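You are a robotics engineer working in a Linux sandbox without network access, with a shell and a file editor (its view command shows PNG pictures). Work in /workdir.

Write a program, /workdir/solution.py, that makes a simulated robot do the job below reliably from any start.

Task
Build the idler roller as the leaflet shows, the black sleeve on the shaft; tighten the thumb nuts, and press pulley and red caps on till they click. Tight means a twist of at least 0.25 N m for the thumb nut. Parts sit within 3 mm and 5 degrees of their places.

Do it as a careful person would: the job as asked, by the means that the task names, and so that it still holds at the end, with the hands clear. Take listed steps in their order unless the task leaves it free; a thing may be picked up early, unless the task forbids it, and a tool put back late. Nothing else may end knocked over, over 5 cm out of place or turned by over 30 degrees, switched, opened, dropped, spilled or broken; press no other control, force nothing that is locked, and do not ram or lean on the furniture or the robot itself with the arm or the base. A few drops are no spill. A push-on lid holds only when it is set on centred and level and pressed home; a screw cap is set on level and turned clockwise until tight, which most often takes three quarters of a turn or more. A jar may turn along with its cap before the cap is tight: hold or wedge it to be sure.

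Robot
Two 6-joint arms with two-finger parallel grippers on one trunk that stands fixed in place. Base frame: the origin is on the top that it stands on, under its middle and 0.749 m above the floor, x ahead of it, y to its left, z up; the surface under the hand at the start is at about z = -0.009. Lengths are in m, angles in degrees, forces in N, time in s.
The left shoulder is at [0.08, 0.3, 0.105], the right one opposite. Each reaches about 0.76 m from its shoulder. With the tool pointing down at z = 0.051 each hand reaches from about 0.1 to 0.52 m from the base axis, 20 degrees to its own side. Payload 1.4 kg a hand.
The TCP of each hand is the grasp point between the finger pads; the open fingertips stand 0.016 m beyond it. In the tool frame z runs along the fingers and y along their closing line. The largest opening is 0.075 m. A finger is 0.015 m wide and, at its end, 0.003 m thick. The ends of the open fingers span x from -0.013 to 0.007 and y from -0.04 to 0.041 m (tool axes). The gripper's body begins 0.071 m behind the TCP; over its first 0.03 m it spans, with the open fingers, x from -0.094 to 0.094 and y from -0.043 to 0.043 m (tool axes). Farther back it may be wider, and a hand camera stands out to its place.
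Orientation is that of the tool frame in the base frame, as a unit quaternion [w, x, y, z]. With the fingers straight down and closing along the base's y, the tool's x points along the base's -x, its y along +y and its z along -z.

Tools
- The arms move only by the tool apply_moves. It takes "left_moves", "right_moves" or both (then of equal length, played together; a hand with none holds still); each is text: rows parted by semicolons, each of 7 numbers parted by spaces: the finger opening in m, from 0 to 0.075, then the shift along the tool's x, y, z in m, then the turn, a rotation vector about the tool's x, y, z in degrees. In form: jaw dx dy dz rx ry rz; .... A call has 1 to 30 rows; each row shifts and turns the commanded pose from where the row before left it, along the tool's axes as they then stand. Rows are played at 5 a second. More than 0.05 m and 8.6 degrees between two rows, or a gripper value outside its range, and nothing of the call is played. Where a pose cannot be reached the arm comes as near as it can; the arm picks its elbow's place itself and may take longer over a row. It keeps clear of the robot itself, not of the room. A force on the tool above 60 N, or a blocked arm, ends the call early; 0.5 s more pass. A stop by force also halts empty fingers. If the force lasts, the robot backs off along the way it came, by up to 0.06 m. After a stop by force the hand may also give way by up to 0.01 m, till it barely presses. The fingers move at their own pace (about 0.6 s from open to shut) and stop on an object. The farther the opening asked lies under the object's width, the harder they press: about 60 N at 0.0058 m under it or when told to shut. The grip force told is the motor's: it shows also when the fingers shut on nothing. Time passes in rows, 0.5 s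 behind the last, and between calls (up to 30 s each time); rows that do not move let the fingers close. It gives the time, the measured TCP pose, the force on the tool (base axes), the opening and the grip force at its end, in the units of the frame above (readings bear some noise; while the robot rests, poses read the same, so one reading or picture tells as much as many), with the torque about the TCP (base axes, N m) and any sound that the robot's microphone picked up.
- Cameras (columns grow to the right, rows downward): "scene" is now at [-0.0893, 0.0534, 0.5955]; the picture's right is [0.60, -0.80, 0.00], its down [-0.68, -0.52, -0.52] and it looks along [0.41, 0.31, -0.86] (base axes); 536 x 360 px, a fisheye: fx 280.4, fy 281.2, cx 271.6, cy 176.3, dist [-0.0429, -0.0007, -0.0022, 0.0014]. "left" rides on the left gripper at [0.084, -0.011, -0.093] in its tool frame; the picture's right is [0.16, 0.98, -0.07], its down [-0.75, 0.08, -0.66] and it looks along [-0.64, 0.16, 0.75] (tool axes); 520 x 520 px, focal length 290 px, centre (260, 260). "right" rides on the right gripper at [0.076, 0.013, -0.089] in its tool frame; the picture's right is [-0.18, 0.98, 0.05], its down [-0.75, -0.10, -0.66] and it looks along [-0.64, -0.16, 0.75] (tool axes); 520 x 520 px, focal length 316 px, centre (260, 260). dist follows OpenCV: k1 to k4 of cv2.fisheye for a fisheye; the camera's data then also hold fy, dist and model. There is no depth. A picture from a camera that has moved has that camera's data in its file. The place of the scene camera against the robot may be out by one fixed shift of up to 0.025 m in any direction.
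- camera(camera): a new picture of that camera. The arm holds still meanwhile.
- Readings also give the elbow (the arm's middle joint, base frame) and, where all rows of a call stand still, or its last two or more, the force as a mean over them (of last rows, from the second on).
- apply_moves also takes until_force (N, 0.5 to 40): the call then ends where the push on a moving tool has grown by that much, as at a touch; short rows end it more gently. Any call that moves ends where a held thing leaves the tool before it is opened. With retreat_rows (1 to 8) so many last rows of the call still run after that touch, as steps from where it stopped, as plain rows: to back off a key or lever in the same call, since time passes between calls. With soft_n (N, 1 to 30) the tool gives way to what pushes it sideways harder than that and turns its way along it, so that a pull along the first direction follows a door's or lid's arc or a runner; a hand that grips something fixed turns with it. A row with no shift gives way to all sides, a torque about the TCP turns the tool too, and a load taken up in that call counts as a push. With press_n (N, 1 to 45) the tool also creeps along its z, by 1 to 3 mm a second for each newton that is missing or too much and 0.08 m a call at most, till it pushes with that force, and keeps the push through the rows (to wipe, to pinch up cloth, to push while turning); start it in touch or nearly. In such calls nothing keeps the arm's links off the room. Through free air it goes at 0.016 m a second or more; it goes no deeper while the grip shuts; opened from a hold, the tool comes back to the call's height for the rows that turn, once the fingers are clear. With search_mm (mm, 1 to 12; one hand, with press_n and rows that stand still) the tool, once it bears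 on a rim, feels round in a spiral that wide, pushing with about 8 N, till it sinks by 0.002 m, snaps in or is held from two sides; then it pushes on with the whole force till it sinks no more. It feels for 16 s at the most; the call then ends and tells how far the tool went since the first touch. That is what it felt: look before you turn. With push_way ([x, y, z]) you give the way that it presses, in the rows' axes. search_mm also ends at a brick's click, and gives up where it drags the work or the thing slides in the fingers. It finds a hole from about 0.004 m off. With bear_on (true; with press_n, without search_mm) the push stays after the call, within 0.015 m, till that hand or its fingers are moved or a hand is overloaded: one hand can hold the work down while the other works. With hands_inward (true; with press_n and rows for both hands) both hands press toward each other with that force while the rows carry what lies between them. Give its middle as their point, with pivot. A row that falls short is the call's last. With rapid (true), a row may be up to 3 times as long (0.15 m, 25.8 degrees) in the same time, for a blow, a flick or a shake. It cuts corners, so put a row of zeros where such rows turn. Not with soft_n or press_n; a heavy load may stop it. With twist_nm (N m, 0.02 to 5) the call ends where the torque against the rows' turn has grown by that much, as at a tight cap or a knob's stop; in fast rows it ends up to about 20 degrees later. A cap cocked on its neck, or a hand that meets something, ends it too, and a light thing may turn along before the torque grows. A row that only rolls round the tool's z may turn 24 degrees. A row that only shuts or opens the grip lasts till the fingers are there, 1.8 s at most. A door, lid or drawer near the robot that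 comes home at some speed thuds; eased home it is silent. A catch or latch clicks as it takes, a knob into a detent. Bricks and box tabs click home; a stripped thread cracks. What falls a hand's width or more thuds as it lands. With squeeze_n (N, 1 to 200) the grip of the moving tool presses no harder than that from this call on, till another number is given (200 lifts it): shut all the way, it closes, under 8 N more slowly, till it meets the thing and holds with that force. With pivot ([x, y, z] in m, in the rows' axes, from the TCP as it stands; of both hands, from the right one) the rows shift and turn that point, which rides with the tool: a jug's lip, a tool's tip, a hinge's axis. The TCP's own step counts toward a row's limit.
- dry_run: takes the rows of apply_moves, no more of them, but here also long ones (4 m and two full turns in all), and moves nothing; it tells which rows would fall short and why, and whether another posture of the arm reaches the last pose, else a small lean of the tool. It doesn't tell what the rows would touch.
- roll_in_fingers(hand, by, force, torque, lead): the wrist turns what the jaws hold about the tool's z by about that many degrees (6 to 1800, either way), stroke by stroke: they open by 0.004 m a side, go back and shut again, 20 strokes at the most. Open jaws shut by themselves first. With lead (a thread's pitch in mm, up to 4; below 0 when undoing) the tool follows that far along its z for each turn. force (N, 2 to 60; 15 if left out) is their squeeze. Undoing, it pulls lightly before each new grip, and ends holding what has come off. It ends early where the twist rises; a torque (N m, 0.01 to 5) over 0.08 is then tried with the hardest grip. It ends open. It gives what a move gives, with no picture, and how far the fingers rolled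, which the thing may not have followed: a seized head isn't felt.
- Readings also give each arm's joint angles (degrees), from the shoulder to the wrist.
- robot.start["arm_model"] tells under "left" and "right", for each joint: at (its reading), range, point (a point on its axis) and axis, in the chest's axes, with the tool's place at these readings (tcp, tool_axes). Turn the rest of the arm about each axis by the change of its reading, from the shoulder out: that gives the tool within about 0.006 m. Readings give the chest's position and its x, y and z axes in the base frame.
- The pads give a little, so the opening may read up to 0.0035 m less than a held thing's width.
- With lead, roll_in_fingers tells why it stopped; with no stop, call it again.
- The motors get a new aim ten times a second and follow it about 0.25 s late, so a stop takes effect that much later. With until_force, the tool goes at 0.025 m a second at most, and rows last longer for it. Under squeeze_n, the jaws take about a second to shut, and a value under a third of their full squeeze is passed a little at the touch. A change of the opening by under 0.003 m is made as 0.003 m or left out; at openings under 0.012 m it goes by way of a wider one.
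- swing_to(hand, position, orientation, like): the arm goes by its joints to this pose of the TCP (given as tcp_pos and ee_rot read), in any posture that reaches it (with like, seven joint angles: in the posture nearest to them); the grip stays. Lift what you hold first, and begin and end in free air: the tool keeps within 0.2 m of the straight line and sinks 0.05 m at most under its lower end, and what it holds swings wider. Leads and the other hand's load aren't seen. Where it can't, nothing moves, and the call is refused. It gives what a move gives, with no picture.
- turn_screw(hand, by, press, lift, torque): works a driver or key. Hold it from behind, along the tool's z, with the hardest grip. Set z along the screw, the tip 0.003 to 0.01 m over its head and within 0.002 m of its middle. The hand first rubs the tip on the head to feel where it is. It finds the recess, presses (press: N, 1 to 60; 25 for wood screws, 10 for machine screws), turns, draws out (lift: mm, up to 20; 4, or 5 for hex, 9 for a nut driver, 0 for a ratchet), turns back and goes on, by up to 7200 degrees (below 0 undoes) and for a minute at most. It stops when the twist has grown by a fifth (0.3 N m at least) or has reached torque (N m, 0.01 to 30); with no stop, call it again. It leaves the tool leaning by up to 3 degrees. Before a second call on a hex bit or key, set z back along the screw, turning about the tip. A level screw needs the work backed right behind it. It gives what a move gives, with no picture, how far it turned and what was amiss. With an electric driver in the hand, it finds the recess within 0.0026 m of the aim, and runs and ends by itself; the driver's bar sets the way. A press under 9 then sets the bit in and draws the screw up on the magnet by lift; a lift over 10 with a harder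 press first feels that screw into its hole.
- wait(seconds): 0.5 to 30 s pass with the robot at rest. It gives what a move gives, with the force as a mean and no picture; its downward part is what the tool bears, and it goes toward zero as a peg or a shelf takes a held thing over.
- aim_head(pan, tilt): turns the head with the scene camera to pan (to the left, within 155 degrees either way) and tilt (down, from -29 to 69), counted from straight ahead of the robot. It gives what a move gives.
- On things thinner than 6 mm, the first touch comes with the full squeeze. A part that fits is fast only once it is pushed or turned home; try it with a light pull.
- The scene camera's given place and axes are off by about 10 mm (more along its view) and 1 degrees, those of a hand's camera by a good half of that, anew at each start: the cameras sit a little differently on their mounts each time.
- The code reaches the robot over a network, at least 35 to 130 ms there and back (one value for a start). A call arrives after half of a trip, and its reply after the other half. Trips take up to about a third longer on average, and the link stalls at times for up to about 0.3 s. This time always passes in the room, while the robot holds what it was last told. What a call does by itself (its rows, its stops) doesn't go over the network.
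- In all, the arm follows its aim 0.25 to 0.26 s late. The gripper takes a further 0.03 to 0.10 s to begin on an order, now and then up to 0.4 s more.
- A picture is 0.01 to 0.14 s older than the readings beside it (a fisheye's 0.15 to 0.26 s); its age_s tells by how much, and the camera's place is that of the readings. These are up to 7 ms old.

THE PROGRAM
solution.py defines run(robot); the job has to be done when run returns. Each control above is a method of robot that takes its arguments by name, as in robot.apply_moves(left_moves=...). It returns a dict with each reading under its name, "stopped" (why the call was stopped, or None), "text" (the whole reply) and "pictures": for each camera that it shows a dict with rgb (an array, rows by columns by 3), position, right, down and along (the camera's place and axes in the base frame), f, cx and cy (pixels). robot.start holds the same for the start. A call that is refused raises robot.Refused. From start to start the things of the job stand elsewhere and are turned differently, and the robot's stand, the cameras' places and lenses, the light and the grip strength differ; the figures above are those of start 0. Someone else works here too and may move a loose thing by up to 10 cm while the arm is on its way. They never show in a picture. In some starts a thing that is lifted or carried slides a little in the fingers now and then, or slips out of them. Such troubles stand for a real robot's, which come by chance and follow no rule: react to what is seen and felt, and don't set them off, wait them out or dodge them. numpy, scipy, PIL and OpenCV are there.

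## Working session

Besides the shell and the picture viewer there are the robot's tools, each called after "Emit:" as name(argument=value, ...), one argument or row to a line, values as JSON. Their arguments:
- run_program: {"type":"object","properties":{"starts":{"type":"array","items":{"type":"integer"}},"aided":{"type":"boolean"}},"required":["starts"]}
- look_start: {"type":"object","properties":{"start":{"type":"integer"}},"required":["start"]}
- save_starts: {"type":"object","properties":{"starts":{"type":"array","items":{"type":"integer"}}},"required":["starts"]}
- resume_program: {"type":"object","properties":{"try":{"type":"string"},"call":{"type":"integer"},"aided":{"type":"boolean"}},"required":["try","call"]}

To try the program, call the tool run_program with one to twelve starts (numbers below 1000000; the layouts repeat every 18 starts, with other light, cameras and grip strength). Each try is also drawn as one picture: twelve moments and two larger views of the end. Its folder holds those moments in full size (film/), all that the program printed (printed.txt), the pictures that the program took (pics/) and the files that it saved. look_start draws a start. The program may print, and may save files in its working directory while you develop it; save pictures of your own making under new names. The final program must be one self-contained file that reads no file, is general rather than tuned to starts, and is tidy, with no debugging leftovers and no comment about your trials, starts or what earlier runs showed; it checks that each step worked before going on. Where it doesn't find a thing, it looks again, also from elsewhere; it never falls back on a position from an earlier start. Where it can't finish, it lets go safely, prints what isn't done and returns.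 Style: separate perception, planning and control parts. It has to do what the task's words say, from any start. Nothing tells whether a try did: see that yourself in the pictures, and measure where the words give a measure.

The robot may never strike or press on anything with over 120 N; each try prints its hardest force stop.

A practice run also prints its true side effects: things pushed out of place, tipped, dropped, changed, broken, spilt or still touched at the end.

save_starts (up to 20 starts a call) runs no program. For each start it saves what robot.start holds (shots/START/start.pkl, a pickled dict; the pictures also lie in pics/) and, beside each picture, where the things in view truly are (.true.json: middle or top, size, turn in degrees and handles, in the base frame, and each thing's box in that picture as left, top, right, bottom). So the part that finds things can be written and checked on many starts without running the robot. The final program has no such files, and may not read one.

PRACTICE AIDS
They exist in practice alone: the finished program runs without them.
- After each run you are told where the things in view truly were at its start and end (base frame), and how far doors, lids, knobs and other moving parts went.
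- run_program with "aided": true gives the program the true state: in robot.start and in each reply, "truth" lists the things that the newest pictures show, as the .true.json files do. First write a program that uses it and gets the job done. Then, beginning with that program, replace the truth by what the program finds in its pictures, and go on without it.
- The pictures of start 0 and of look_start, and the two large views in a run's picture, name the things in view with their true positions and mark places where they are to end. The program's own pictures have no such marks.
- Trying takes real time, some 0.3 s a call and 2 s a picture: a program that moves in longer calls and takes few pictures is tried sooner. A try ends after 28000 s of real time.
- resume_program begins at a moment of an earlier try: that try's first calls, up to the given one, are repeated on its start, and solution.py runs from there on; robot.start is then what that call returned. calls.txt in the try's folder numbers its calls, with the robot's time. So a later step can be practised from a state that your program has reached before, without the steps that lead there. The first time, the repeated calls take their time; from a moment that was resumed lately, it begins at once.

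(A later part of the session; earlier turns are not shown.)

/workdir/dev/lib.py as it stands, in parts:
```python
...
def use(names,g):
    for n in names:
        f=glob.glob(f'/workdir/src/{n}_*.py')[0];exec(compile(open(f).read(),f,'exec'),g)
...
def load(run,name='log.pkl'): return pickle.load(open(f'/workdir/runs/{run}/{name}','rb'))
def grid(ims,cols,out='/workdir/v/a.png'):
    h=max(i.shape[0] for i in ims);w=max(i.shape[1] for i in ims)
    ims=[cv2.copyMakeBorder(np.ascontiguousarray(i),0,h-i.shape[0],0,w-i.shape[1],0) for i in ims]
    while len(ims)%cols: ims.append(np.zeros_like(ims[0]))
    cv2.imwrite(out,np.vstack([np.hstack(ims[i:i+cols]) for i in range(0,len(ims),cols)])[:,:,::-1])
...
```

```bash
cd /workdir; cat src/d_vision.py
```

```text
# ======================================================================================
# Perception: pictures and the fitting of shapes to their edges
# ======================================================================================

# Bounds of log(red / green) and log(blue / green) in a white-balanced picture.
COLOURS = {
    "green": (-9, -0.18, -0.6, 0.04),
    "blue": (-9, -0.12, 0.18, 9),
    "red": (0.5, 9, -0.7, 0.4),
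    "bronze": (0.15, 0.8, -9, -0.22),
    "yellow": (0.05, 0.55, -9, -0.35),
    "grey": (-0.2, 0.17, -0.17, 0.2),
}


def camera_frame(data):
    u, _, v = np.linalg.svd(np.array([data["right"], data["down"], data["along"]]).T)
    return pose(np.array(data["position"]) * 1000, u @ v)


class Picture:
    """A pinhole picture, its camera's pose, and the (shape, pose) pairs that block its view."""

    def __init__(self, rgb, focal, centre, camera, white=(1, 1, 1), blockers=()):
        self.rgb, self.focal, self.centre = rgb, focal, np.array(centre) - 0.5
        self.camera, self.white, self.blockers = camera, np.float32(white), list(blockers)
        self.size = np.array(rgb.shape[1::-1])
        channels = cv2.cvtColor(rgb, cv2.COLOR_RGB2YCrCb) * np.float32([1, 1.5, 1.5])
        self.features = cv2.GaussianBlur(channels, (0, 0), 0.6)
        self.cache = {}

    @property
    def eye(self):
        return self.camera[:3, 3]

    def project(self, points):
        local = (points - self.eye) @ self.camera[:3, :3]
        return local[..., :2] / np.maximum(local[..., 2:], 1e-3) * self.focal + self.centre

    def on_level(self, pixels, height):
        """Where the pixels' rays meet a level plane; far away for rays that miss it."""
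        flat = (np.asarray(pixels, float) - self.centre) / self.focal
        rays = flat @ self.camera[:3, :2].T + self.camera[:3, 2]
        return self.eye + rays * (height - self.eye[2]) / np.minimum(rays[..., 2:], -1e-3)

    def frames(self, points, margin=4):
        pixels = self.project(points)
        return np.all((pixels > margin) & (pixels < self.size - 1 - margin), -1)

    def shows(self, points, blockers=()):
        shown = self.frames(points)
        for shape, frame in [*self.blockers, *blockers]:
            local = inv(frame)
            shown[shown] = ~shape.hides(apply(local, self.eye), apply(local, points[shown]), -0.8)
        return shown

    def sample(self, image, points):
        x, y = np.clip(np.round(self.project(points)), 0, self.size - 1).astype(int).T
        return image[y, x]

    def colour(self, name):
        if name not in self.cache:
            light = np.log(cv2.GaussianBlur(self.rgb / self.white, (0, 0), 1.0) + 4)
            red, blue = light[..., 0] - light[..., 1], light[..., 2] - light[..., 1]
            a, b, c, d = COLOURS[name]
            self.cache[name] = np.float32((red > a) & (red < b) & (blue > c) & (blue < d))
        return self.cache[name]

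    def directions(self, shrink):
        """Edge directions as vectors of the doubled angle, in the shrunk picture."""
        if shrink not in self.cache:
            small = cv2.GaussianBlur(shrunk(self.features, shrink), (0, 0), 0.8)
            gx, gy = (cv2.Sobel(small, cv2.CV_32F, k, 1 - k) / 8 for k in (1, 0))
            xx, yy, xy = (gx * gx).sum(2), (gy * gy).sum(2), (gx * gy).sum(2)
            around = cv2.GaussianBlur(xx + yy, (0, 0), 2.0)
            self.cache[shrink] = np.dstack([xx - yy, 2 * xy]) / (xx + yy + 5 + 0.2 * around)[..., None]
        return self.cache[shrink]

    def agreement(self, pixels, normals, shrink):
        """For each row of pixels, how well the edges there run across the normals."""
        grid = np.float32((pixels + 0.5) / shrink - 0.5)
        seen = cv2.remap(self.directions(shrink), grid, None, cv2.INTER_LINEAR)
        return np.sum(seen * doubled(normals), 2).mean(1)

    def edges_across(self, pixels, normals, reach):
        """Offsets and strengths of the edges found along each normal."""
        steps = np.arange(-reach - 1.5, reach + 1.6, 0.5)
        profile = 0
        for aside in (-1.5, 0, 1.5):
            starts = pixels + aside * normals[:, ::-1] * [-1, 1]
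            grid = np.float32(starts[:, None] + steps[:, None] * normals[:, None])
            profile = profile + cv2.remap(self.features, grid, None, cv2.INTER_CUBIC,
                                          borderMode=cv2.BORDER_REPLICATE) / 3
        slope = norm(profile[:, 2:] - profile[:, :-2])
        a, b, c = slope[:, :-2], slope[:, 1:-1], slope[:, 2:]
        peak = (b > a) & (b >= c)
        return steps[2:-2] + 0.25 * peak * (a - c) / np.minimum(a - 2 * b + c, -1e-6), b * peak

    def contour(self, shape, frame, blockers=()):
        """Indices of the shape's contour points that show, and their share of all."""
        index = shape.contour(apply(inv(frame), self.eye))
        shown = index[self.shows(apply(frame, shape.points[index]), blockers)]
        return shown, shape.lengths[shown].sum() / max(shape.lengths[index].sum(), 1e-9)

    def trace(self, shape, index, frame):
        """Base-frame places, pixels and picture normals of contour points."""
        points = apply(frame, shape.points[index])
        pixels = self.project(points)
        along = unit(self.project(points + 0.1 * shape.tangents[index] @ frame[:3, :3].T) - pixels)
        return points, pixels, along[:, ::-1] * [1, -1]

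    def sensitivity(self, points, normals):
        """Pixels along each normal for a millimetre of each point's shift."""
        local = (points - self.eye) @ self.camera[:3, :3]
        depth = -np.sum(normals * local[:, :2], 1) / local[:, 2]
        return np.c_[normals, depth] * self.focal / local[:, 2:] @ self.camera[:3, :3].T


def shrunk(image, shrink):
    return cv2.resize(image, None, fx=1 / shrink, fy=1 / shrink, interpolation=cv2.INTER_AREA)


def doubled(normals):
    a, b = np.moveaxis(normals, -1, 0)
    return np.float32(np.stack([a * a - b * b, 2 * a * b], -1))


def spread(shift, tilt, axes=np.eye(3)):
    """Covariance of a pose from its deviations along and about the given axes."""
    sigmas = np.r_[np.broadcast_to(shift, 3), np.broadcast_to(tilt, 3)]
    both = np.kron(np.eye(2), axes[:3, :3])
    return both @ np.diag(sigmas**2.0) @ both.T


def difference(a, b):
    return np.r_[a[:3, 3] - b[:3, 3], rotvec(a @ inv(b))]


def moved(frame, change):
    return shifted(turned(frame, change[3:]), change[:3])


@dataclass
class Fit:
    pose: np.ndarray
    covariance: np.ndarray
    support: float = 0.0    # share of the visible contour that lies on edges
    shown: float = 0.0      # share of the contour that is visible


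def match_edges(offsets, strengths, width):
    """Each point's mean offset to the edges near it, and how sure that is."""
    weights = (strengths**2 / (strengths**2 + 16) * np.sqrt(np.minimum(strengths, 40) / 10)
               * np.exp(-0.5 * (offsets / width)**2))
    total = weights.sum(1)
    return (weights * offsets).sum(1) / (total + 1e-9), total / (total + 0.08)


def refine(picture, shape, start, prior, covariance, blockers=(), widths=(3, 2, 1.3, 0.9, 0.7)):
    """The pose near start at which the shape's contour lies on the picture's edges."""
    frame, stiffness = start, np.linalg.inv(covariance)
    for stage, width in enumerate(widths):
        if stage % 2 == 0:
            index, shown = picture.contour(shape, frame, blockers)
        if len(index) < 10:
            return Fit(prior, covariance)
        _, origins, across = picture.trace(shape, index, frame)
        offsets, strengths = picture.edges_across(origins, across, np.ceil(2.5 * width + 1))
        for _ in range(4):
            points, pixels, normals = picture.trace(shape, index, frame)
            gone = np.sum((pixels - origins) * across, 1)
            misses, sure = match_edges(offsets - gone[:, None], strengths, width)
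            slopes = picture.sensitivity(points, normals)
            slopes = np.c_[slopes, np.radians(np.cross(points - frame[:3, 3], slopes))]
            weighted = slopes.T * sure * shape.weights[index] / (2 * width)**2
            information = weighted @ slopes + stiffness
            frame = moved(frame, np.linalg.solve(
                information, weighted @ misses + stiffness @ difference(prior, frame)))
    seen = unit(cv2.remap(picture.directions(1), np.float32(pixels[None]), None, cv2.INTER_LINEAR)[0])
    parallel = np.sum(seen * doubled(normals), 1) > 0.6
    support = np.average(sure * parallel, weights=shape.weights[index] + 1e-9)
    return Fit(frame, np.linalg.inv(information), support, shown)


def slide(picture, kind, frame, reach, shrink, index=None):
    """Best match within reach (shrunk pixels) of the pose: its score and its shift in pixels."""
    key = (shrink, kind.colour, reach)
    if key not in picture.cache:
        layers = [*np.moveaxis(picture.directions(shrink), 2, 0),
                  shrunk(picture.colour(kind.colour), shrink)]
        picture.cache[key] = [sliding_window_view(np.pad(layer, 2 * reach + 1), (2 * reach + 1,) * 2)
                              for layer in layers]
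    cosines, sines, colour = picture.cache[key]

    def windows(layer, pixels):
        cells = np.round((pixels + 0.5) / shrink + reach + 0.5)
        x, y = np.clip(cells, 0, np.array(layer.shape[1::-1]) - 1).astype(int).T
        return layer[y, x].reshape(len(x), -1)

    if index is None:
        index = kind.shape.coarse_contour(apply(inv(frame), picture.eye))
    _, pixels, normals = picture.trace(kind.shape, index, frame)
    cosine, sine = doubled(normals).T
    scores = cosine @ windows(cosines, pixels) + sine @ windows(sines, pixels)
    scores = scores / len(index) + 0.5 * windows(colour, picture.project(apply(frame, kind.core))).mean(0)
    row, column = divmod(scores.argmax(), 2 * reach + 1)
    return scores.max(), (np.array([column, row]) - reach) * shrink


def track(picture, kind, prior, covariance, reach, blockers=()):
    """Finds a thing again within about reach (mm) of where it is believed to be."""
    index, _ = picture.contour(kind.shape, prior, blockers)
    if len(index) < 10:
        return Fit(prior, covariance)
    size = apply(inv(picture.camera) @ prior, kind.shape.points[index].mean(0))[2] / picture.focal
    shrink = 1 if reach < 16 * size else 2
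    _, shift = slide(picture, kind, prior, int(reach / size / shrink) + 1, shrink,
                     index[::len(index) // 250 + 1])
    start = shifted(prior, picture.camera[:3, :2] @ shift * size)
    return refine(picture, kind.shape, start, prior, covariance, blockers)


# ======================================================================================
# Perception: finding things in a picture
# ======================================================================================

def surroundings(picture, shape, frame, distance=4.0):
    """Pixels on a ring a little outside the shape's outline."""
    hull = cv2.convexHull(np.float32(picture.project(apply(frame, shape.points[::3]))))[:, 0]
    ring = np.vstack([hull, hull[:1]])
    along = np.r_[0, np.cumsum(norm(np.diff(ring, axis=0)))]
    at = np.linspace(0, along[-1], 48, endpoint=False)
    ring = np.c_[np.interp(at, along, ring[:, 0]), np.interp(at, along, ring[:, 1])]
    normals = np.array([normal for _, _, normal, _ in polygon_sides(ring)])
    ring += normals * max(3.0, distance * picture.focal / norm(frame[:3, 3] - picture.eye))
    x, y = np.clip(np.round(ring), 0, picture.size - 1).astype(int).T
    return y, x


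def looks_like(picture, kind, frame, blockers=()):
    """Whether the inside of the outline has the colour of that kind of part."""
    core = apply(frame, kind.core)
    core = core[picture.shows(core, blockers)]
    if len(core) < 3:
        return True
    if picture.sample(picture.colour(kind.colour), core).mean() < 0.4:
        return False
    light = picture.features[..., 0]
    if kind is SLEEVE:
        return np.percentile(picture.sample(light, core), 25) < 0.6 * np.percentile(light, 90)
    if kind is NUT and abs(frame[2, 2]) > 0.7:
        face = frame @ pose(Z * NUT.shape.high[2] * (frame[2, 2] > 0))
        hole, rim = (apply(face, [heading(a) * r for a in range(0, 360, 30)]) for r in (2, 5.3))
        if picture.shows(hole, blockers).all() and frame[2, 3] < 30:
            return np.median(picture.sample(light, hole)) < 0.85 * np.median(picture.sample(light, rim))
    return True


def stands_out(picture, kind, frame):
    """Whether the outline parts a thing from its surroundings, unlike a patch of something else."""
    ring = surroundings(picture, kind.shape, frame)
    if kind.colour != "grey":
        return picture.colour(kind.colour)[ring].mean() < 0.35
    if kind is NUT:
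        return True
    inside = picture.sample(picture.features, apply(frame, kind.core))
    outside = np.median(picture.features[ring], 0)
    return np.median(norm((inside - outside) * [1, 2, 2])) > 0.25 * outside[0]


def detect(picture, kind, floor, rests, where=lambda point: True, blockers=(), least=0.7):
    """All things of a kind that lie on the floor height in one of the rests, best first."""
    shape, reach = kind.shape, 14

    def shrink_at(point):
        return max(1, round(2 * shape.radius * picture.focal / norm(point - picture.eye) / 60))

    def best_of(rest, yaws, point, shrink, cells):
        frames = [kind.lying(rest, yaw, np.r_[point[:2], floor]) for yaw in yaws]
        results = [slide(picture, kind, frame, cells, shrink) for frame in frames]
        best = int(np.argmax([score for score, _ in results]))
        score, shift = results[best]
        return score, yaws[best], picture.on_level(picture.project(point) + shift, point[2])

    def worth_trying(pixel, point, shrink):
        size = reach + 0.5 * shape.radius * picture.focal / norm(point - picture.eye) / shrink
        (x0, y0), (x1, y1) = np.maximum(pixel / shrink + [[-size], [size]], 0).astype(int)
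        edges = norm(picture.directions(shrink)[y0:y1, x0:x1]) > 0.4
        colour = picture.colour(kind.colour)[y0 * shrink:y1 * shrink, x0 * shrink:x1 * shrink]
        return edges.sum() > 25 and colour.sum() > (shape.radius * picture.focal / norm(point - picture.eye))**2 / 8

    found = []
    for rest in rests:
        height = apply(kind.lying(rest, 0, Z * floor), shape.middle)[2]
        step = 10 if shape.radius > 40 else 20
        upright = kind.round and abs(rot(rest)[2, 2]) > 0.9
        yaws = [0] if upright else range(0, 360 if kind in (SHAFT, NUT, RED_CAP) or rest[1] else 180, step)
        leads, row = [], 10
        while row < picture.size[1]:
            shrink = shrink_at(picture.on_level([picture.centre[0], row], height))
            pixels = np.array([(x, row) for x in range(10, picture.size[0], 2 * reach * shrink - 3)])
            points = picture.on_level(pixels, height)
            leads += [best_of(rest, yaws, point, shrink, reach)
                      for pixel, point, shown in zip(pixels, points, picture.shows(points))
                      if shown and where(point) and worth_trying(pixel, point, shrink)]
            row += 2 * reach * shrink - 3
        tried = []
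        for score, yaw, point in sorted(leads, key=lambda lead: -lead[0]):
            if score < 0.5 or len(tried) > kind.count + 3:
                break
            if any(norm(point - other) < 12 for other in tried):
                continue
            tried.append(point)
            for share in (1, 0.5, 0.25):
                near = [yaw + step * share * k + flip for k in (0, -1, 1)
                        for flip in ((0, 180) if kind is SHAFT else (0,))]
                shrink = max(1, round(shrink_at(point) * max(share, 0.5)))
                _, yaw, point = best_of(rest, near[:1] if upright else near, point, shrink, 7)
            start = kind.lying(rest, yaw, np.r_[point[:2], floor])
            doubt = spread((15, 15, 5), (2, 2, 15))
            if kind is SHELL and start[2, 1] < -0.5:
                doubt = doubt + spread(0, (0, 0, 15), start)
            fit = refine(picture, shape, start, start, doubt, blockers, (4, 3, 2, 1.3, 0.9, 0.7))
            if (fit.support > least and fit.shown > 0.75 and stands_out(picture, kind, fit.pose)
                    and looks_like(picture, kind, fit.pose, blockers)):
                found.append(fit)
    kept = []
    for fit in sorted(found, key=lambda fit: -fit.support):
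        if not any(overlap(kind, fit.pose, kind, other.pose) for other in kept):
            kept.append(fit)
    return kept


def overlap(kind, frame, other, other_frame, slack=3.0):
    """Whether two things would take up the same room."""
    core = apply(inv(other_frame) @ frame, kind.core)
    return np.mean(other.shape.distance(core) < slack) > 0.3


def fit_mount(side, shots):
    """The hand camera's pose in the tool frame and its colour cast, from views of the fingers.

    Each shot is a picture whose camera pose is the stated one in the tool frame, and the opening.
    """
    shifts = np.array(list(itertools.product(np.arange(-18, 19, 2.0), np.arange(-10, 11, 1.5),
                                             np.arange(-18, 19, 2.0))))
    scores = 0
    for picture, opening in shots:
        shape = hand_shape(side, opening)
        index = shape.contour(picture.eye)
        points, _, normals = picture.trace(shape, index[shape.weights[index] > 0.5][::3], np.eye(4))
        scores = scores + picture.agreement(picture.project(points + shifts[:, None]), normals, 4)
    lever = np.eye(6)
    lever[:3, 3:] = np.radians(np.cross(np.eye(3), -picture.eye)).T
    doubt = lever @ spread((6, 3, 6), 0.35) @ lever.T
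    start = pose(shifts[np.argmax(scores)])
    for widths in ((5, 3, 2), (2, 1.3, 0.9)):
        fit, supports = Fit(np.eye(4), doubt), []
        for picture, opening in shots:
            fit = refine(picture, hand_shape(side, opening), start, fit.pose, fit.covariance, widths=widths)
            start = fit.pose
            supports.append(fit.support)
    greys = []
    for picture, opening in shots:
        pads = [(x, sign * opening / 2, z) for sign in (1, -1) for x in range(-18, 3, 2) for z in range(-35, -8, 2)]
        greys.append(picture.sample(picture.rgb, apply(fit.pose, pads)).mean(0))
    white = np.mean(greys, 0)
    return inv(fit.pose) @ picture.camera, white / white[1], np.mean(supports)


def head_picture(data):
    """The fisheye's picture as a pinhole camera that looks straight down would take it."""
    fisheye = camera_frame(data)
    camera = pose(fisheye[:3, 3], np.array([-Y, -X, -Z]).T)
    focal, centre, size = 260.0, (560.5, 700.5), (1120, 700)
    pixels = np.dstack(np.meshgrid(np.arange(size[0]), np.arange(size[1]))) + 0.5
    rays = np.dstack([(pixels - centre) / focal, np.ones(size[::-1])]) @ camera[:3, :3].T @ fisheye[:3, :3]
    theta = np.arctan2(norm(rays[..., :2]), rays[..., 2])
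    radius = theta * np.polyval([*data["dist"][::-1], 1], theta**2)
    source = unit(rays[..., :2]) * radius[..., None] * [data["f"], data["fy"]] + [data["cx"], data["cy"]]
    rgb = cv2.remap(data["rgb"], np.float32(source - 0.5), None, cv2.INTER_CUBIC)
    picture = Picture(rgb, focal, centre, camera)
    bench = np.array([(x, y, 0.0) for x in range(60, 420, 10) for y in range(-450, 451, 10)])
    colours = picture.sample(cv2.blur(rgb, (3, 3)), bench) + 1.0
    colours = colours[colours[:, 1] > np.median(colours[:, 1])]
    picture.white = np.float32(np.median(colours / colours[:, 1:2], 0))
    return picture


def find_leaflet(picture, bed):
    """The pose of the card that stands behind the bed, by the outline of its face."""
    half, depth, height = LEAFLET_SIZE
    corners = np.array([(-half, -depth, 0), (half, -depth, 0), (half, 0, height), (-half, 0, height)])
    sides = np.roll(corners, -1, 0) - corners
    points = np.vstack([corners + share * sides for share in np.linspace(0.03, 0.97, 16)])
    tangents = np.tile(unit(sides), (16, 1))
    places = apply(bed, list(itertools.product(range(-220, 221, 7), range(170, 420, 6), [0])))
    best = (-1, None)
    for yaw in np.arange(-40, 41, 2.0):
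        axes = rot(Z * yaw) @ bed[:3, :3]
        pixels, ahead = (picture.project(places[:, None] + p @ axes.T) for p in (points, points + tangents))
        scores = picture.agreement(pixels, unit(ahead - pixels)[..., ::-1] * [1, -1], 3)
        best = max(best, (scores.max(), pose(places[scores.argmax()], axes)), key=lambda b: b[0])
    return best
```

```bash
cd /workdir; cat dev/kin0.py | head -150; cat dev/kinpool.py; cat dev/testhead.py; cat dev/testdet.py
```

```text
import numpy as np, pickle, cv2, time
from scipy.spatial.transform import Rotation as Rot
def q2R(q): return Rot.from_quat([q[1],q[2],q[3],q[0]]).as_matrix()
def R2q(R):
    q=Rot.from_matrix(R).as_quat(); return [float(q[3]),float(q[0]),float(q[1]),float(q[2])]
def rv(v): return cv2.Rodrigues(np.radians(np.array(v,float)))[0]
def vr(R): return np.degrees(Rot.from_matrix(R).as_rotvec())
def Rx(a): return rv([a,0,0])
def Ry(a): return rv([0,a,0])
def Rz(a): return rv([0,0,a])
DOWN=np.array([[-1,0,0],[0,1,0],[0,0,-1.]])
def down(yaw=0,pitch=0,roll=0): return Rz(yaw)@Ry(-pitch)@Rx(roll)@DOWN
def pose(p=(0,0,0),R=np.eye(3)):
    T=np.eye(4);T[:3,:3]=R;T[:3,3]=p;return T
def inv(T): return pose(-T[:3,:3].T@T[:3,3],T[:3,:3].T)
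SG={'left':np.array([-1,1,1,1,1,1.]),'right':np.array([1,1,1,1,-1,-1.])}
Q0=np.array([0,0,90,90,90,0.])
BY={'left':0.3,'right':-0.3}
LO=np.array([-148,-88,-88,-178,-88,-118.]);HI=np.array([148,118,85,-2,88,118.])
def frames(a,side):
    T=pose([0.06,BY[side],0.105],Rz(a[0]));F=[T]
    for p,R in (([0.02,0,0],Ry(a[1])),([0,0,0.264],Ry(a[2])),([0.245,0,0.06],Ry(a[3])),([0,0,-0.074],Rx(a[4])),([0,0,0],Rz(a[5])),([-0.044,0,-0.1663],DOWN)):
        T=T@pose(p,R);F.append(T)
    return F
def fk(a,side): return frames(a,side)[-1]
AX=[2,1,1,1,0,2]
def jac(a,side):
    F=frames(a,side);p=F[-1][:3,3]
    return np.array([np.r_[np.cross(F[i][:3,AX[i]],p-F[i][:3,3]),F[i][:3,AX[i]]] for i in range(6)]).T
def ik(T,side):
    R=T[:3,:3];W=T[:3,3]-R@[0.044,0,0.1663]-[0.06,BY[side],0.105]
    a1=np.degrees(np.arctan2(W[1],W[0]))
    M=Rz(-a1)@R@DOWN
    a5=np.degrees(np.arcsin(-M[1,2]));pit=np.arctan2(M[0,2],M[2,2]);a6=np.degrees(np.arctan2(M[1,0],M[1,1]))
    r=np.hypot(W[0],W[1])-0.02+0.074*np.sin(pit);h=W[2]+0.074*np.cos(pit)
    l1=0.264;l2=np.hypot(0.245,0.06);d=np.hypot(r,h)
    if d>=l1+l2: return None
    a2=np.arctan2(r,h)-np.arccos((l1*l1+d*d-l2*l2)/(2*l1*d))
    a3=np.pi-np.arccos((l1*l1+l2*l2-d*d)/(2*l1*l2))-np.arctan2(0.245,0.06)
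    return np.array([a1,np.degrees(a2),np.degrees(a3),np.degrees(pit-a2-a3),a5,a6])
def ok(T,side,m=3):
    a=ik(T,side); return a is not None and (a>LO+m).all() and (a<HI-m).all()
def read_a(r,side):
    a=(np.array(r[side+'_joint angles'])[[0,1,3,4,5,6]]-Q0)*SG[side]
    T=fk(a,side);J=jac(a,side)*np.pi/180
    e=np.r_[np.array(r[side+'_tcp_pos'])-T[:3,3],np.radians(vr(q2R(r[side+'_ee_rot'])@T[:3,:3].T))]
    w=np.r_[[1/0.0001]*3,[1/0.001]*3]
    A=np.vstack([J*w[:,None],np.eye(6)/0.03]);b=np.r_[e*w,np.zeros(6)]
    return a+np.linalg.lstsq(A,b,rcond=None)[0]
LOG=[]
def dump(): pickle.dump(LOG,open('log.pkl','wb'))
class Arm:
    def __init__(s,robot,side):
        s.r=robot;s.side=side;s.last=robot.start;s.jaw=0.075
        s.T=fk(s.a(),side)
    def a(s): return read_a(s.last,s.side)
    def meas(s): return fk(s.a(),s.side)
    def swing(s,T):
        s.last=s.r.swing_to(hand=s.side,position=[float(x) for x in T[:3,3]],orientation=R2q(T[:3,:3]));s.T=T.copy()
        LOG.append(dict(kind='swing',side=s.side,cmd=s.T.copy(),r=s.last));return s.last
    def rows(s,T,jaw=None,step=0.03,ang=7,n=None):
        jaw=s.jaw if jaw is None else jaw
        w=vr(s.T[:3,:3].T@T[:3,:3]);d=T[:3,3]-s.T[:3,3]
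        n=n or max(1,int(np.ceil(max(np.linalg.norm(d)/step,np.linalg.norm(w)/ang))))
        out=[]
        for i in range(n):
            dl=s.T[:3,:3].T@d/n
            out.append('%.4f %.6f %.6f %.6f %.4f %.4f %.4f'%(jaw,*dl,*(w/n)))
            s.T=s.T@pose(dl,rv(w/n))
        s.jaw=jaw
        return out
    def play(s,rows,tag='',**kw):
        for i in range(0,len(rows),30):
            s.last=s.r.apply_moves(**{s.side+'_moves':';'.join(rows[i:i+30])},**kw)
            if 'out of reach' in s.last['text'] or s.last['stopped']: print('!!',tag,s.last['stopped'],[l for l in s.last['text'].split('\n') if 'reach' in l])
        LOG.append(dict(kind='move',tag=tag,side=s.side,cmd=s.T.copy(),r=s.last))
        return s.last
    def go(s,T=None,jaw=None,step=0.03,ang=7,tag='',hold=0,**kw):
        T=s.T if T is None else T
        rows=s.rows(T,jaw,step,ang)
        for i in range(hold): rows+=s.rows(T)
        return s.play(rows,tag,**kw)
    def pic(s,tag=''):
        r=s.r.camera(camera=s.side)
        LOG.append(dict(kind='pic',tag=tag,side=s.side,cmd=s.T.copy(),r=s.last,pic=r['pictures'][s.side],truth=r.get('truth')))
        return r
    def goj(s,T,jaw=None,hold=0,tag=''):
        a0=ik(s.T,s.side);a1=ik(T,s.side)
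        n=1
        while True:
            Ts=[fk(a0+(a1-a0)*k/n,s.side) for k in range(n+1)]
            if all(np.linalg.norm(A[:3,3]-B[:3,3])<0.04 and np.linalg.norm(vr(A[:3,:3].T@B[:3,:3]))<8.3 for A,B in zip(Ts,Ts[1:])): break
            n+=1
        rows=[]
        for X in Ts[1:]+[Ts[-1]]*hold: rows+=s.rows(X,jaw,n=1)
        r=s.play(rows,tag)
        if 'out of reach' in r['text']: s.swing(s.meas())
        return r
__name__='x';exec(open('/workdir/dev/fitparts.py').read())
NEW={'bearing shell':{'rb': 7.42, 'hl': 15.2, 'rf': 14.83, 'c': 0.75, 'fi': 12.57, 'r': 11.03},'belt pulley':{'rb': 7.34, 'h': 8.13, 'r': 20.0, 'c': 0.2, 'ri': 6.03, 'rg': 15.26, 'g': 1.39},'idler shaft':{'h': 83.0, 'rh': 10.37, 'c': 0.73, 't': 4.11, 'r': 6.48, 'tl': 1.03, 'tr': 1.19},'roller sleeve':{'rb': 7.2, 'h': 40.0, 'r': 11.79, 'c': 0.2},'thumb nut':{'rb': 3.31, 'r0': 7.32, 'z1': 10.5, 'z2': 11.06, 'r': 12.2, 'h': 20.0, 'c': 0.76},'nipple cap':{'r': 7.0, 'z': 9.88, 'rt': 5.05, 'h': 12.28},'bearing cap':{'L': 38.67, 'z0': 0.3, 't': 11.62, 'zc': -0.15, 'ro': 17.4, 'ri': 11.4, 'w': 11.79, 'nr': 2.68, 'nh': 25.11, 'nc': 0.59, 'rh': 3.25, 'hy': 28.0, 'hz': 11.34}}
def bed(sc):
    S=[Prism(rectangle(-99.8,99.8,-47.8,47.8),.7,7.4,spacing=4)]
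    for x in (-56.8,56.8):
        S.append(Prism([(-38.7,8),(38.7,8),(38.7,34)]+arc((0,34),11.3,0,-180)+[(-38.7,34)],x-11.8,x+11.8,ALONG_X,2.5))
        S+=[Lathe(rectangle(0,2.4,34,58.5),pose((x,y,0)),facets=20) for y in (-28,28)]
    return NS(shape=Shape(S,sc),colour='green',core=np.zeros((1,3)))
import os
if not os.path.exists('dev/obs.pkl'):
  V=pickle.load(open('/workdir/dev/views.pkl','rb'));OBS=[];K={}
  for v in V:
    if v['tag']=='bedsmall': continue
    p=v['pic'];P=Picture(p['rgb'],p['f'],(p['cx'],p['cy']),v['cam'],blockers=[(FS,v['tool'])]);ob=[]
    for t in v['truth']:
        n=t['name'];sc=v['sc']
        if n not in NEW and n!='bearing bed': continue
        if (n,sc) not in K: K[n,sc]=bed(sc) if n=='bearing bed' else kind(n,NEW[n],sc)
        k=K[n,sc];T=tpose(t,sc)
        if t['tilt']==15 or norm(T[:3,3]-P.eye)>260 or P.contour(k.shape,T)[1]<(.7 if n=='bearing bed' else .9): continue
        C=spread(10,3 if n!='bearing bed' else 5);f=track(P,k,T,C,12)
        if f.support>.72: ob.append((n,T,inv(v['cam'])@f.pose,f.covariance))
    if ob: OBS.append(dict({k:v[k] for k in ('run','side','a','cmd','tag')},M=inv(v['tool'])@v['cam'],ob=ob))
  pickle.dump(OBS,open('dev/obs.pkl','wb'))
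OBS=pickle.load(open('dev/obs.pkl','rb'));arms=sorted({(o['run'],o['side']) for o in OBS});names=['bearing bed']+list(NEW)
def grav(side,a):
    F=link_frames(side,a);t=np.zeros(6)
    for k,p,m in [(1,[0,0,130],1.2),(2,[120,0,55],.9),(3,[20,0,-65],.85),(5,[0,0,-80],.8)]:
        P=apply(F[k],p)
        for j in range(k+1): t[j]+=np.cross(P-F[j][:3,3],[0,0,-9.81e-3*m])@(F[j][:3,:3]@JOINT_AXES[j])
    return t
# linearised problem: per-arm [off6, mount6, slope6, base3], global [sag6, back6, links 6x3, base tilt 2], per-kind depth scale
rows=[]
for o in OBS:
    side=o['side'];T0=forward(side,o['a']);n0,Tt,Tc,_=o['ob'][0]
    bo=[x for x in OBS if (x['run'],x['side'])==(o['run'],side) and x['tag']=='bed']
    o['g']=grav(side,o['a'])
offs={k:np.mean([inverse(k[1],[b for b in o['ob'] if b[0]=='bearing bed'][0][1]@inv([b for b in o['ob'] if b[0]=='bearing bed'][0][2])@inv(o['M']))-o['a'] for o in OBS if (o['run'],o['side'])==k and any(b[0]=='bearing bed' for b in o['ob'])],0) for k in arms}
NA=21;NG=6+6+18+len(names);N=NA*len(arms)+NG
for o in OBS:
    side=o['side'];k=arms.index((o['run'],side));a=o['a']+offs[o['run'],side];tool=forward(side,a);cam=tool@o['M'];F=link_frames(side,a);A=[];b=[];Cs=[];Jq=[]
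    for n,Tt,Tc,C in o['ob']:
        W=cam@Tc;p=W[:3,3];J=jacobian(side,a,p);r=np.zeros((6,N));c=k*NA;R=tool[:3,:3]
        r[:,c:c+6]=J;r[:3,c+6:c+9]=R;r[3:,c+9:c+12]=R;r[:3,c+9:c+12]=np.radians(np.cross(R.T,p-tool[:3,3])).T;r[:,c+12:c+18]=J*(o['a']-[0,30,10,-40,0,0])/100;r[:3,c+18:c+21]=np.eye(3)
        c=NA*len(arms);r[:,c:c+6]=J*(o['g']-[0,8,5.5,0,0,0]);r[:,c+6:c+12]=J*np.clip((o['cmd']-o['a'])/np.array([.4,.9,.9,.7,.7,.7]),-1,1)
        m=np.diag([1,SIDES[side],1])
        for j,Fj in enumerate([np.eye(4),F[0],F[1],F[2],F[3],F[5]]): r[:3,c+12+3*j:c+15+3*j]=Fj[:3,:3]@m
        r[:3,c+30+names.index(n)]=(p-cam[:3,3])/100
        e=difference(Tt,W);C=C+spread(.4,[.1,.1,.3] if n=='bearing bed' else 5);A.append(r);b.append(e);Cs.append(C);Jq.append(J)
    from scipy.linalg import block_diag
    Jq=np.vstack(Jq);Lw=np.linalg.inv(np.linalg.cholesky(block_diag(*Cs)+Jq@Jq.T*.08**2));rows.append((Lw@np.vstack(A),Lw@np.concatenate(b),np.vstack(A),np.concatenate(b)))
A,b,A0,b0=(np.concatenate(x) for x in zip(*rows))
def solve(tag,slope=1e-3,base=1e-3,sag=1e-3,links=1e-3,mount=1.5,show=False):
    s=np.r_[np.tile(np.r_[[5]*6,[mount]*3,[.4]*3,[slope]*6,[base]*3],len(arms)),[sag]*6,[.3]*6,[links]*18,[1]*len(names)]
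    x=np.linalg.solve(A.T@A+np.diag(1/s**2),A.T@b);r=(b0-A0@x).reshape(-1,6);c=NA*len(arms)
    print(tag,'chi2',round(((b-A@x)**2).sum()),round(((x/s)**2).sum()),len(b),'rms',r.std(0),'\n  sag',x[c:c+6],'back',x[c+6:c+12],'depth',x[c+30:])
    if links>.1: print('  links',x[c+12:c+30].reshape(6,3).tolist().__repr__()[:0],x[c+12:c+30])
    if show: print(x[:c].reshape(-1,NA)[:,6:])
solve('offsets');solve('sag',sag=1);solve('links',links=5);solve('sag+links',sag=1,links=5);solve('sag+slope',sag=1,slope=2,show=True);solve('sag+base',sag=1,base=4,show=True);solve('all',sag=1,base=4,slope=2,links=5)
exec(open('/workdir/dev/lib.py').read());use('abcd',globals())
LY=pickle.load(open('dev/layouts.pkl','rb'));BED.resize(.975);ims=[]
LF=Shape([Prism([(-96,0),(96,0),(0,265)],-210,210,ALONG_X,8)])
for st in range(18):
    r=pickle.load(open(f'shots/{st}/start.pkl','rb'));t0=time.time();P=head_picture(r['pictures']['scene'])
    b=[t for t in LY[st] if t['name']=='bearing bed'][0];Tb=pose([b['centre'][0]*1000,b['centre'][1]*1000,-5],rot(Z*(b['yaw']%180-180)))
    F=detect(P,BED,-5,BED.rests,lambda p:100<p[0]<520 and abs(p[1])<520,least=.3);t1=time.time()
    s,T=find_leaflet(P,Tb);l=[t for t in LY[st] if 'leaf' in t['name']]
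    print(st,[(round(f.support,2),(f.pose[:3,3]-Tb[:3,3]).round()) for f in F],round(s,2),apply(inv(Tb),T[:3,3])[:2],round(bearing((inv(Tb)@T)[:,0])),[T[:2,3]-np.array(x['centre'][:2])*1000 for x in l],'wall',[round(96-apply(inv(T),arm_base(q))[1]) for q in SIDES],round(t1-t0,1),round(time.time()-t1,1))
    ims.append(overlay(P,[(LF,T)]+[(BED.shape,f.pose) for f in F],480,str(st),flip=False,full=True)[90:390,50:430])
grid(ims[2:],4)
exec(open('/workdir/dev/lib.py').read());use('abcd',globals())
NAMES={'bearing shell':SHELL,'idler shaft':SHAFT,'roller sleeve':SLEEVE,'belt pulley':PULLEY,'bearing cap':CAP,'thumb nut':NUT,'nipple cap':RED_CAP,'bearing bed':BED}
V=[v for v in pickle.load(open('/workdir/dev/views.pkl','rb')) if v['tag']!='bedsmall'][::3];sc=None;ims=[];ST={k.name:[0,0,0,0.] for k in NAMES.values()}
for v in V:
    if v['sc']!=sc: sc=v['sc'];[k.resize(sc) for k in NAMES.values()]
    p=v['pic'];P=Picture(p['rgb'],p['f'],(p['cx'],p['cy']),v['cam'],blockers=[(hand_shape(v['side'],75),v['tool'])])
    pads=[(x,s*37.5,z) for s in (1,-1) for x in range(-18,3,2) for z in range(-35,-8,2)];w=P.sample(P.rgb,apply(v['tool'],pads)).mean(0);P.white=np.float32(w/w[1])
    for n,k in NAMES.items():
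        t0=time.time();F=detect(P,k,v['table']+{BED:0,SHAFT:8,SLEEVE:11}.get(k,4),k.rests[:k.usual],lambda p:norm(p-P.eye)<380);ST[k.name][3]+=(time.time()-t0)/len(V)
        C=[np.array(t['centre'])*1000 for t in v['truth'] if t['name']==n]
        for f in F:
            if not any(norm(c-apply(f.pose,k.shape.middle))<18 for c in C): ST[k.name][1]+=1;ims.append(overlay(P,[(k.shape,f.pose)],190,'FP %s %.2f'%(k.name,f.support),pad=1.8))
            else: ST[k.name][0]+=1
        for c in C:
            ring=c+np.array([heading(a)*k.shape.radius*r for a in range(0,360,30) for r in (.5,1)])
            if norm(c-P.eye)<300 and P.shows(ring).all() and not any(norm(c-apply(f.pose,k.shape.middle))<18 for f in F):
                ST[k.name][2]+=1;ims.append(overlay(P,[(RED_CAP.shape,pose(c))],190,'MISS '+k.name,pad=k.shape.radius/6))
print(ST);grid(ims[:40],8)
```

View /workdir/start0/pics/000_scene.png

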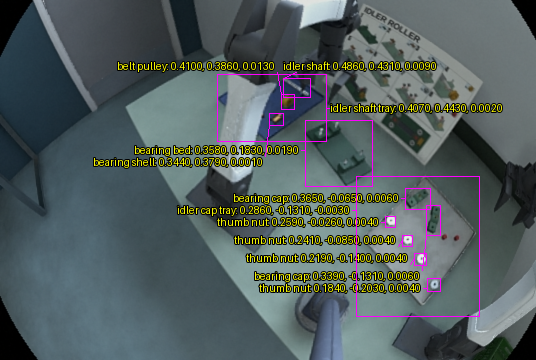

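```bash
cd /workdir; cat > /tmp/a.py <<'E'
exec(open('/workdir/dev/lib.py').read());use('abcd',globals())
LY=pickle.load(open('dev/layouts.pkl','rb'))
for st in range(18):
    L=LY[st];s='%2d '%st
    for n,k in (('bearing bed','bed'),('idler shaft','sh'),('roller sleeve','sl'),('belt pulley','pu'),('idler shaft tray','BT'),('idler cap tray','GT')):
        t=[t for t in L if t['name']==n]
        s+='%s '%k+(' '.join('(%4.0f,%4.0f|%4.0f)'%(t[0]['centre'][0]*1000,t[0]['centre'][1]*1000,t[0]['yaw']) for _ in [0]) if t else '-'*16)+' '
    print(s)
V=pickle.load(open('dev/views.pkl','rb'))
print([(i,v['run'],v['side'],v['tag']) for i,v in enumerate(V) if v['tag'] not in('bed','bedsmall')][:60:2])
E
python /tmp/a.py; ls v | head -50
```

```text
 0 bed ( 358, 183|-113) sh ( 486, 431| -10) sl ( 429, 487| -10) pu ( 410, 386| -10) BT ( 407, 443|-100) GT ( 286,-131|-105) 
 1 bed ( 316, 326| 106) sh ( 292, 597|  18) sl ( 210, 623|  18) pu ( 243, 517|  18) BT ---------------- GT ( 330, -65| -76) 
 2 bed ( 360,-157|-102) sh ( 382, 177|  19) sl ( 305, 199|  19) pu ( 338, 102|  19) BT ---------------- GT ---------------- 
 3 bed ( 276,  97| -83) sh ( 374, 372|  -3) sl ( 312, 421| 177) pu ( 304, 319|  -3) BT ( 295, 375| -93) GT ( 324,-246| -81) 
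 4 bed ( 328,  81| -95) sh ( 448, 357|-178) sl ( 375, 405|-178) pu ( 376, 292|   2) BT ( 360, 353| -88) GT ---------------- 
 5 bed ( 328, 126| -94) sh ( 393, 395| -10) sl ( 336, 453| -10) pu ( 316, 350| -10) BT ( 314, 408|-100) GT ( 394,-157| -67) 
 6 bed ( 365,  18|-117) sh ( 514, 345| -21) sl ( 469, 412| -21) pu ( 430, 317| -21) BT ( 439, 374|-111) GT ---------------- 
 7 bed ( 337, 106| -99) sh ( 422, 440| -22) sl ( 379, 507| -22) pu ( 339, 412| -22) BT ---------------- GT ---------------- 
 8 bed ( 300,  84| -90) sh ( 393, 401|   5) sl ( 322, 443|-175) pu ( 329, 336|   5) BT ( 311, 393| -85) GT ( 338,-268|-106) 
 9 bed ( 380, 138|-119) sh ( 632, 337| -34) sl ( 603, 411| -34) pu ( 545, 326| -33) BT ( 565, 379|-123) GT ( 232, -75|-128) 
10 bed ( 302, 182| -90) sh ( 359, 439|  -2) sl ( 297, 487| 178) pu ( 291, 385|  -2) BT ---------------- GT ---------------- 
11 bed ( 368,-191| 105) sh ( 400, 130|   3) sl ( 331, 173|   3) pu ( 336,  68|   3) BT ---------------- GT ---------------- 
12 bed ( 243,-221|-107) sh ( 343,  72|   4) sl ( 274, 113|   4) pu ( 280,  11|   4) BT ( 264,  66| -86) GT ( 230,-522| -99) 
13 bed ( 306,  54| -99) sh ( 452, 298| -13) sl ( 397, 359| -13) pu ( 372, 256| -13) BT ---------------- GT ---------------- 
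14 bed ( 314,-187| -90) sh ( 386, 140|   3) sl ( 313, 186|   3) pu ( 317,  74|   3) BT ---------------- GT ---------------- 
15 bed ( 326, 137| -97) sh ( 426, 410|  -7) sl ( 360, 468|  -7) pu ( 346, 357|  -7) BT ( 340, 419| -97) GT ( 387,-212| -81) 
16 bed ( 384, 113|-148) sh ( 651, 265| -43) sl ( 633, 347| -43) pu ( 558, 269| -43) BT ( 589, 321|-133) GT ( 185,-119|-129) 
17 bed ( 347, 160|-108) sh ( 585, 461| -16) sl ( 531, 529| 164) pu ( 498, 421| -16) BT ---------------- GT ( 173, -86|-123) 
[(31, '007_start8', 'left', 'belt pulley'), (33, '007_start8', 'left', 'belt pulley'), (35, '007_start8', 'left', 'idler shaft'), (37, '007_start8', 'left', 'idler shaft'), (39, '007_start8', 'left', 'roller sleeve'), (41, '007_start8', 'left', 'roller sleeve'), (43, '007_start8', 'left', 'bearing shell'), (45, '007_start8', 'left', 'bearing shell'), (78, '007_start8', 'right', 'bearing cap'), (80, '007_start8', 'right', 'bearing cap'), (82, '007_start8', 'right', 'thumb nut'), (84, '007_start8', 'right', 'thumb nut'), (86, '007_start8', 'right', 'nipple cap'), (88, '007_start8', 'right', 'nipple cap'), (121, '007_start3', 'left', 'belt pulley'), (123, '007_start3', 'left', 'belt pulley'), (125, '007_start3', 'left', 'idler shaft'), (127, '007_start3', 'left', 'idler shaft'), (129, '007_start3', 'left', 'roller sleeve'), (131, '007_start3', 'left', 'roller sleeve'), (133, '007_start3', 'left', 'bearing shell'), (135, '007_start3', 'left', 'bearing shell'), (168, '007_start3', 'right', 'bearing cap'), (170, '007_start3', 'right', 'bearing cap'), (172, '007_start3', 'right', 'thumb nut'), (174, '007_start3', 'right', 'thumb nut'), (176, '007_start3', 'right', 'nipple cap'), (178, '007_start3', 'right', 'nipple cap'), (211, '007_start13', 'left', 'belt pulley'), (213, '007_start13',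 'left', 'belt pulley')]
a.png
b.png
sheet0.png
sheet1.png
```

```bash
cd /workdir; cat > /tmp/a.py <<'E'
exec(open('/workdir/dev/lib.py').read());use('abcd',globals())
V=pickle.load(open('dev/views.pkl','rb'))
grid([V[i]['pic']['rgb'][::-1,::-1] for i in (33,37,41,125,78,5)],3)
E
python /tmp/a.py
```

```text
(no output)
```

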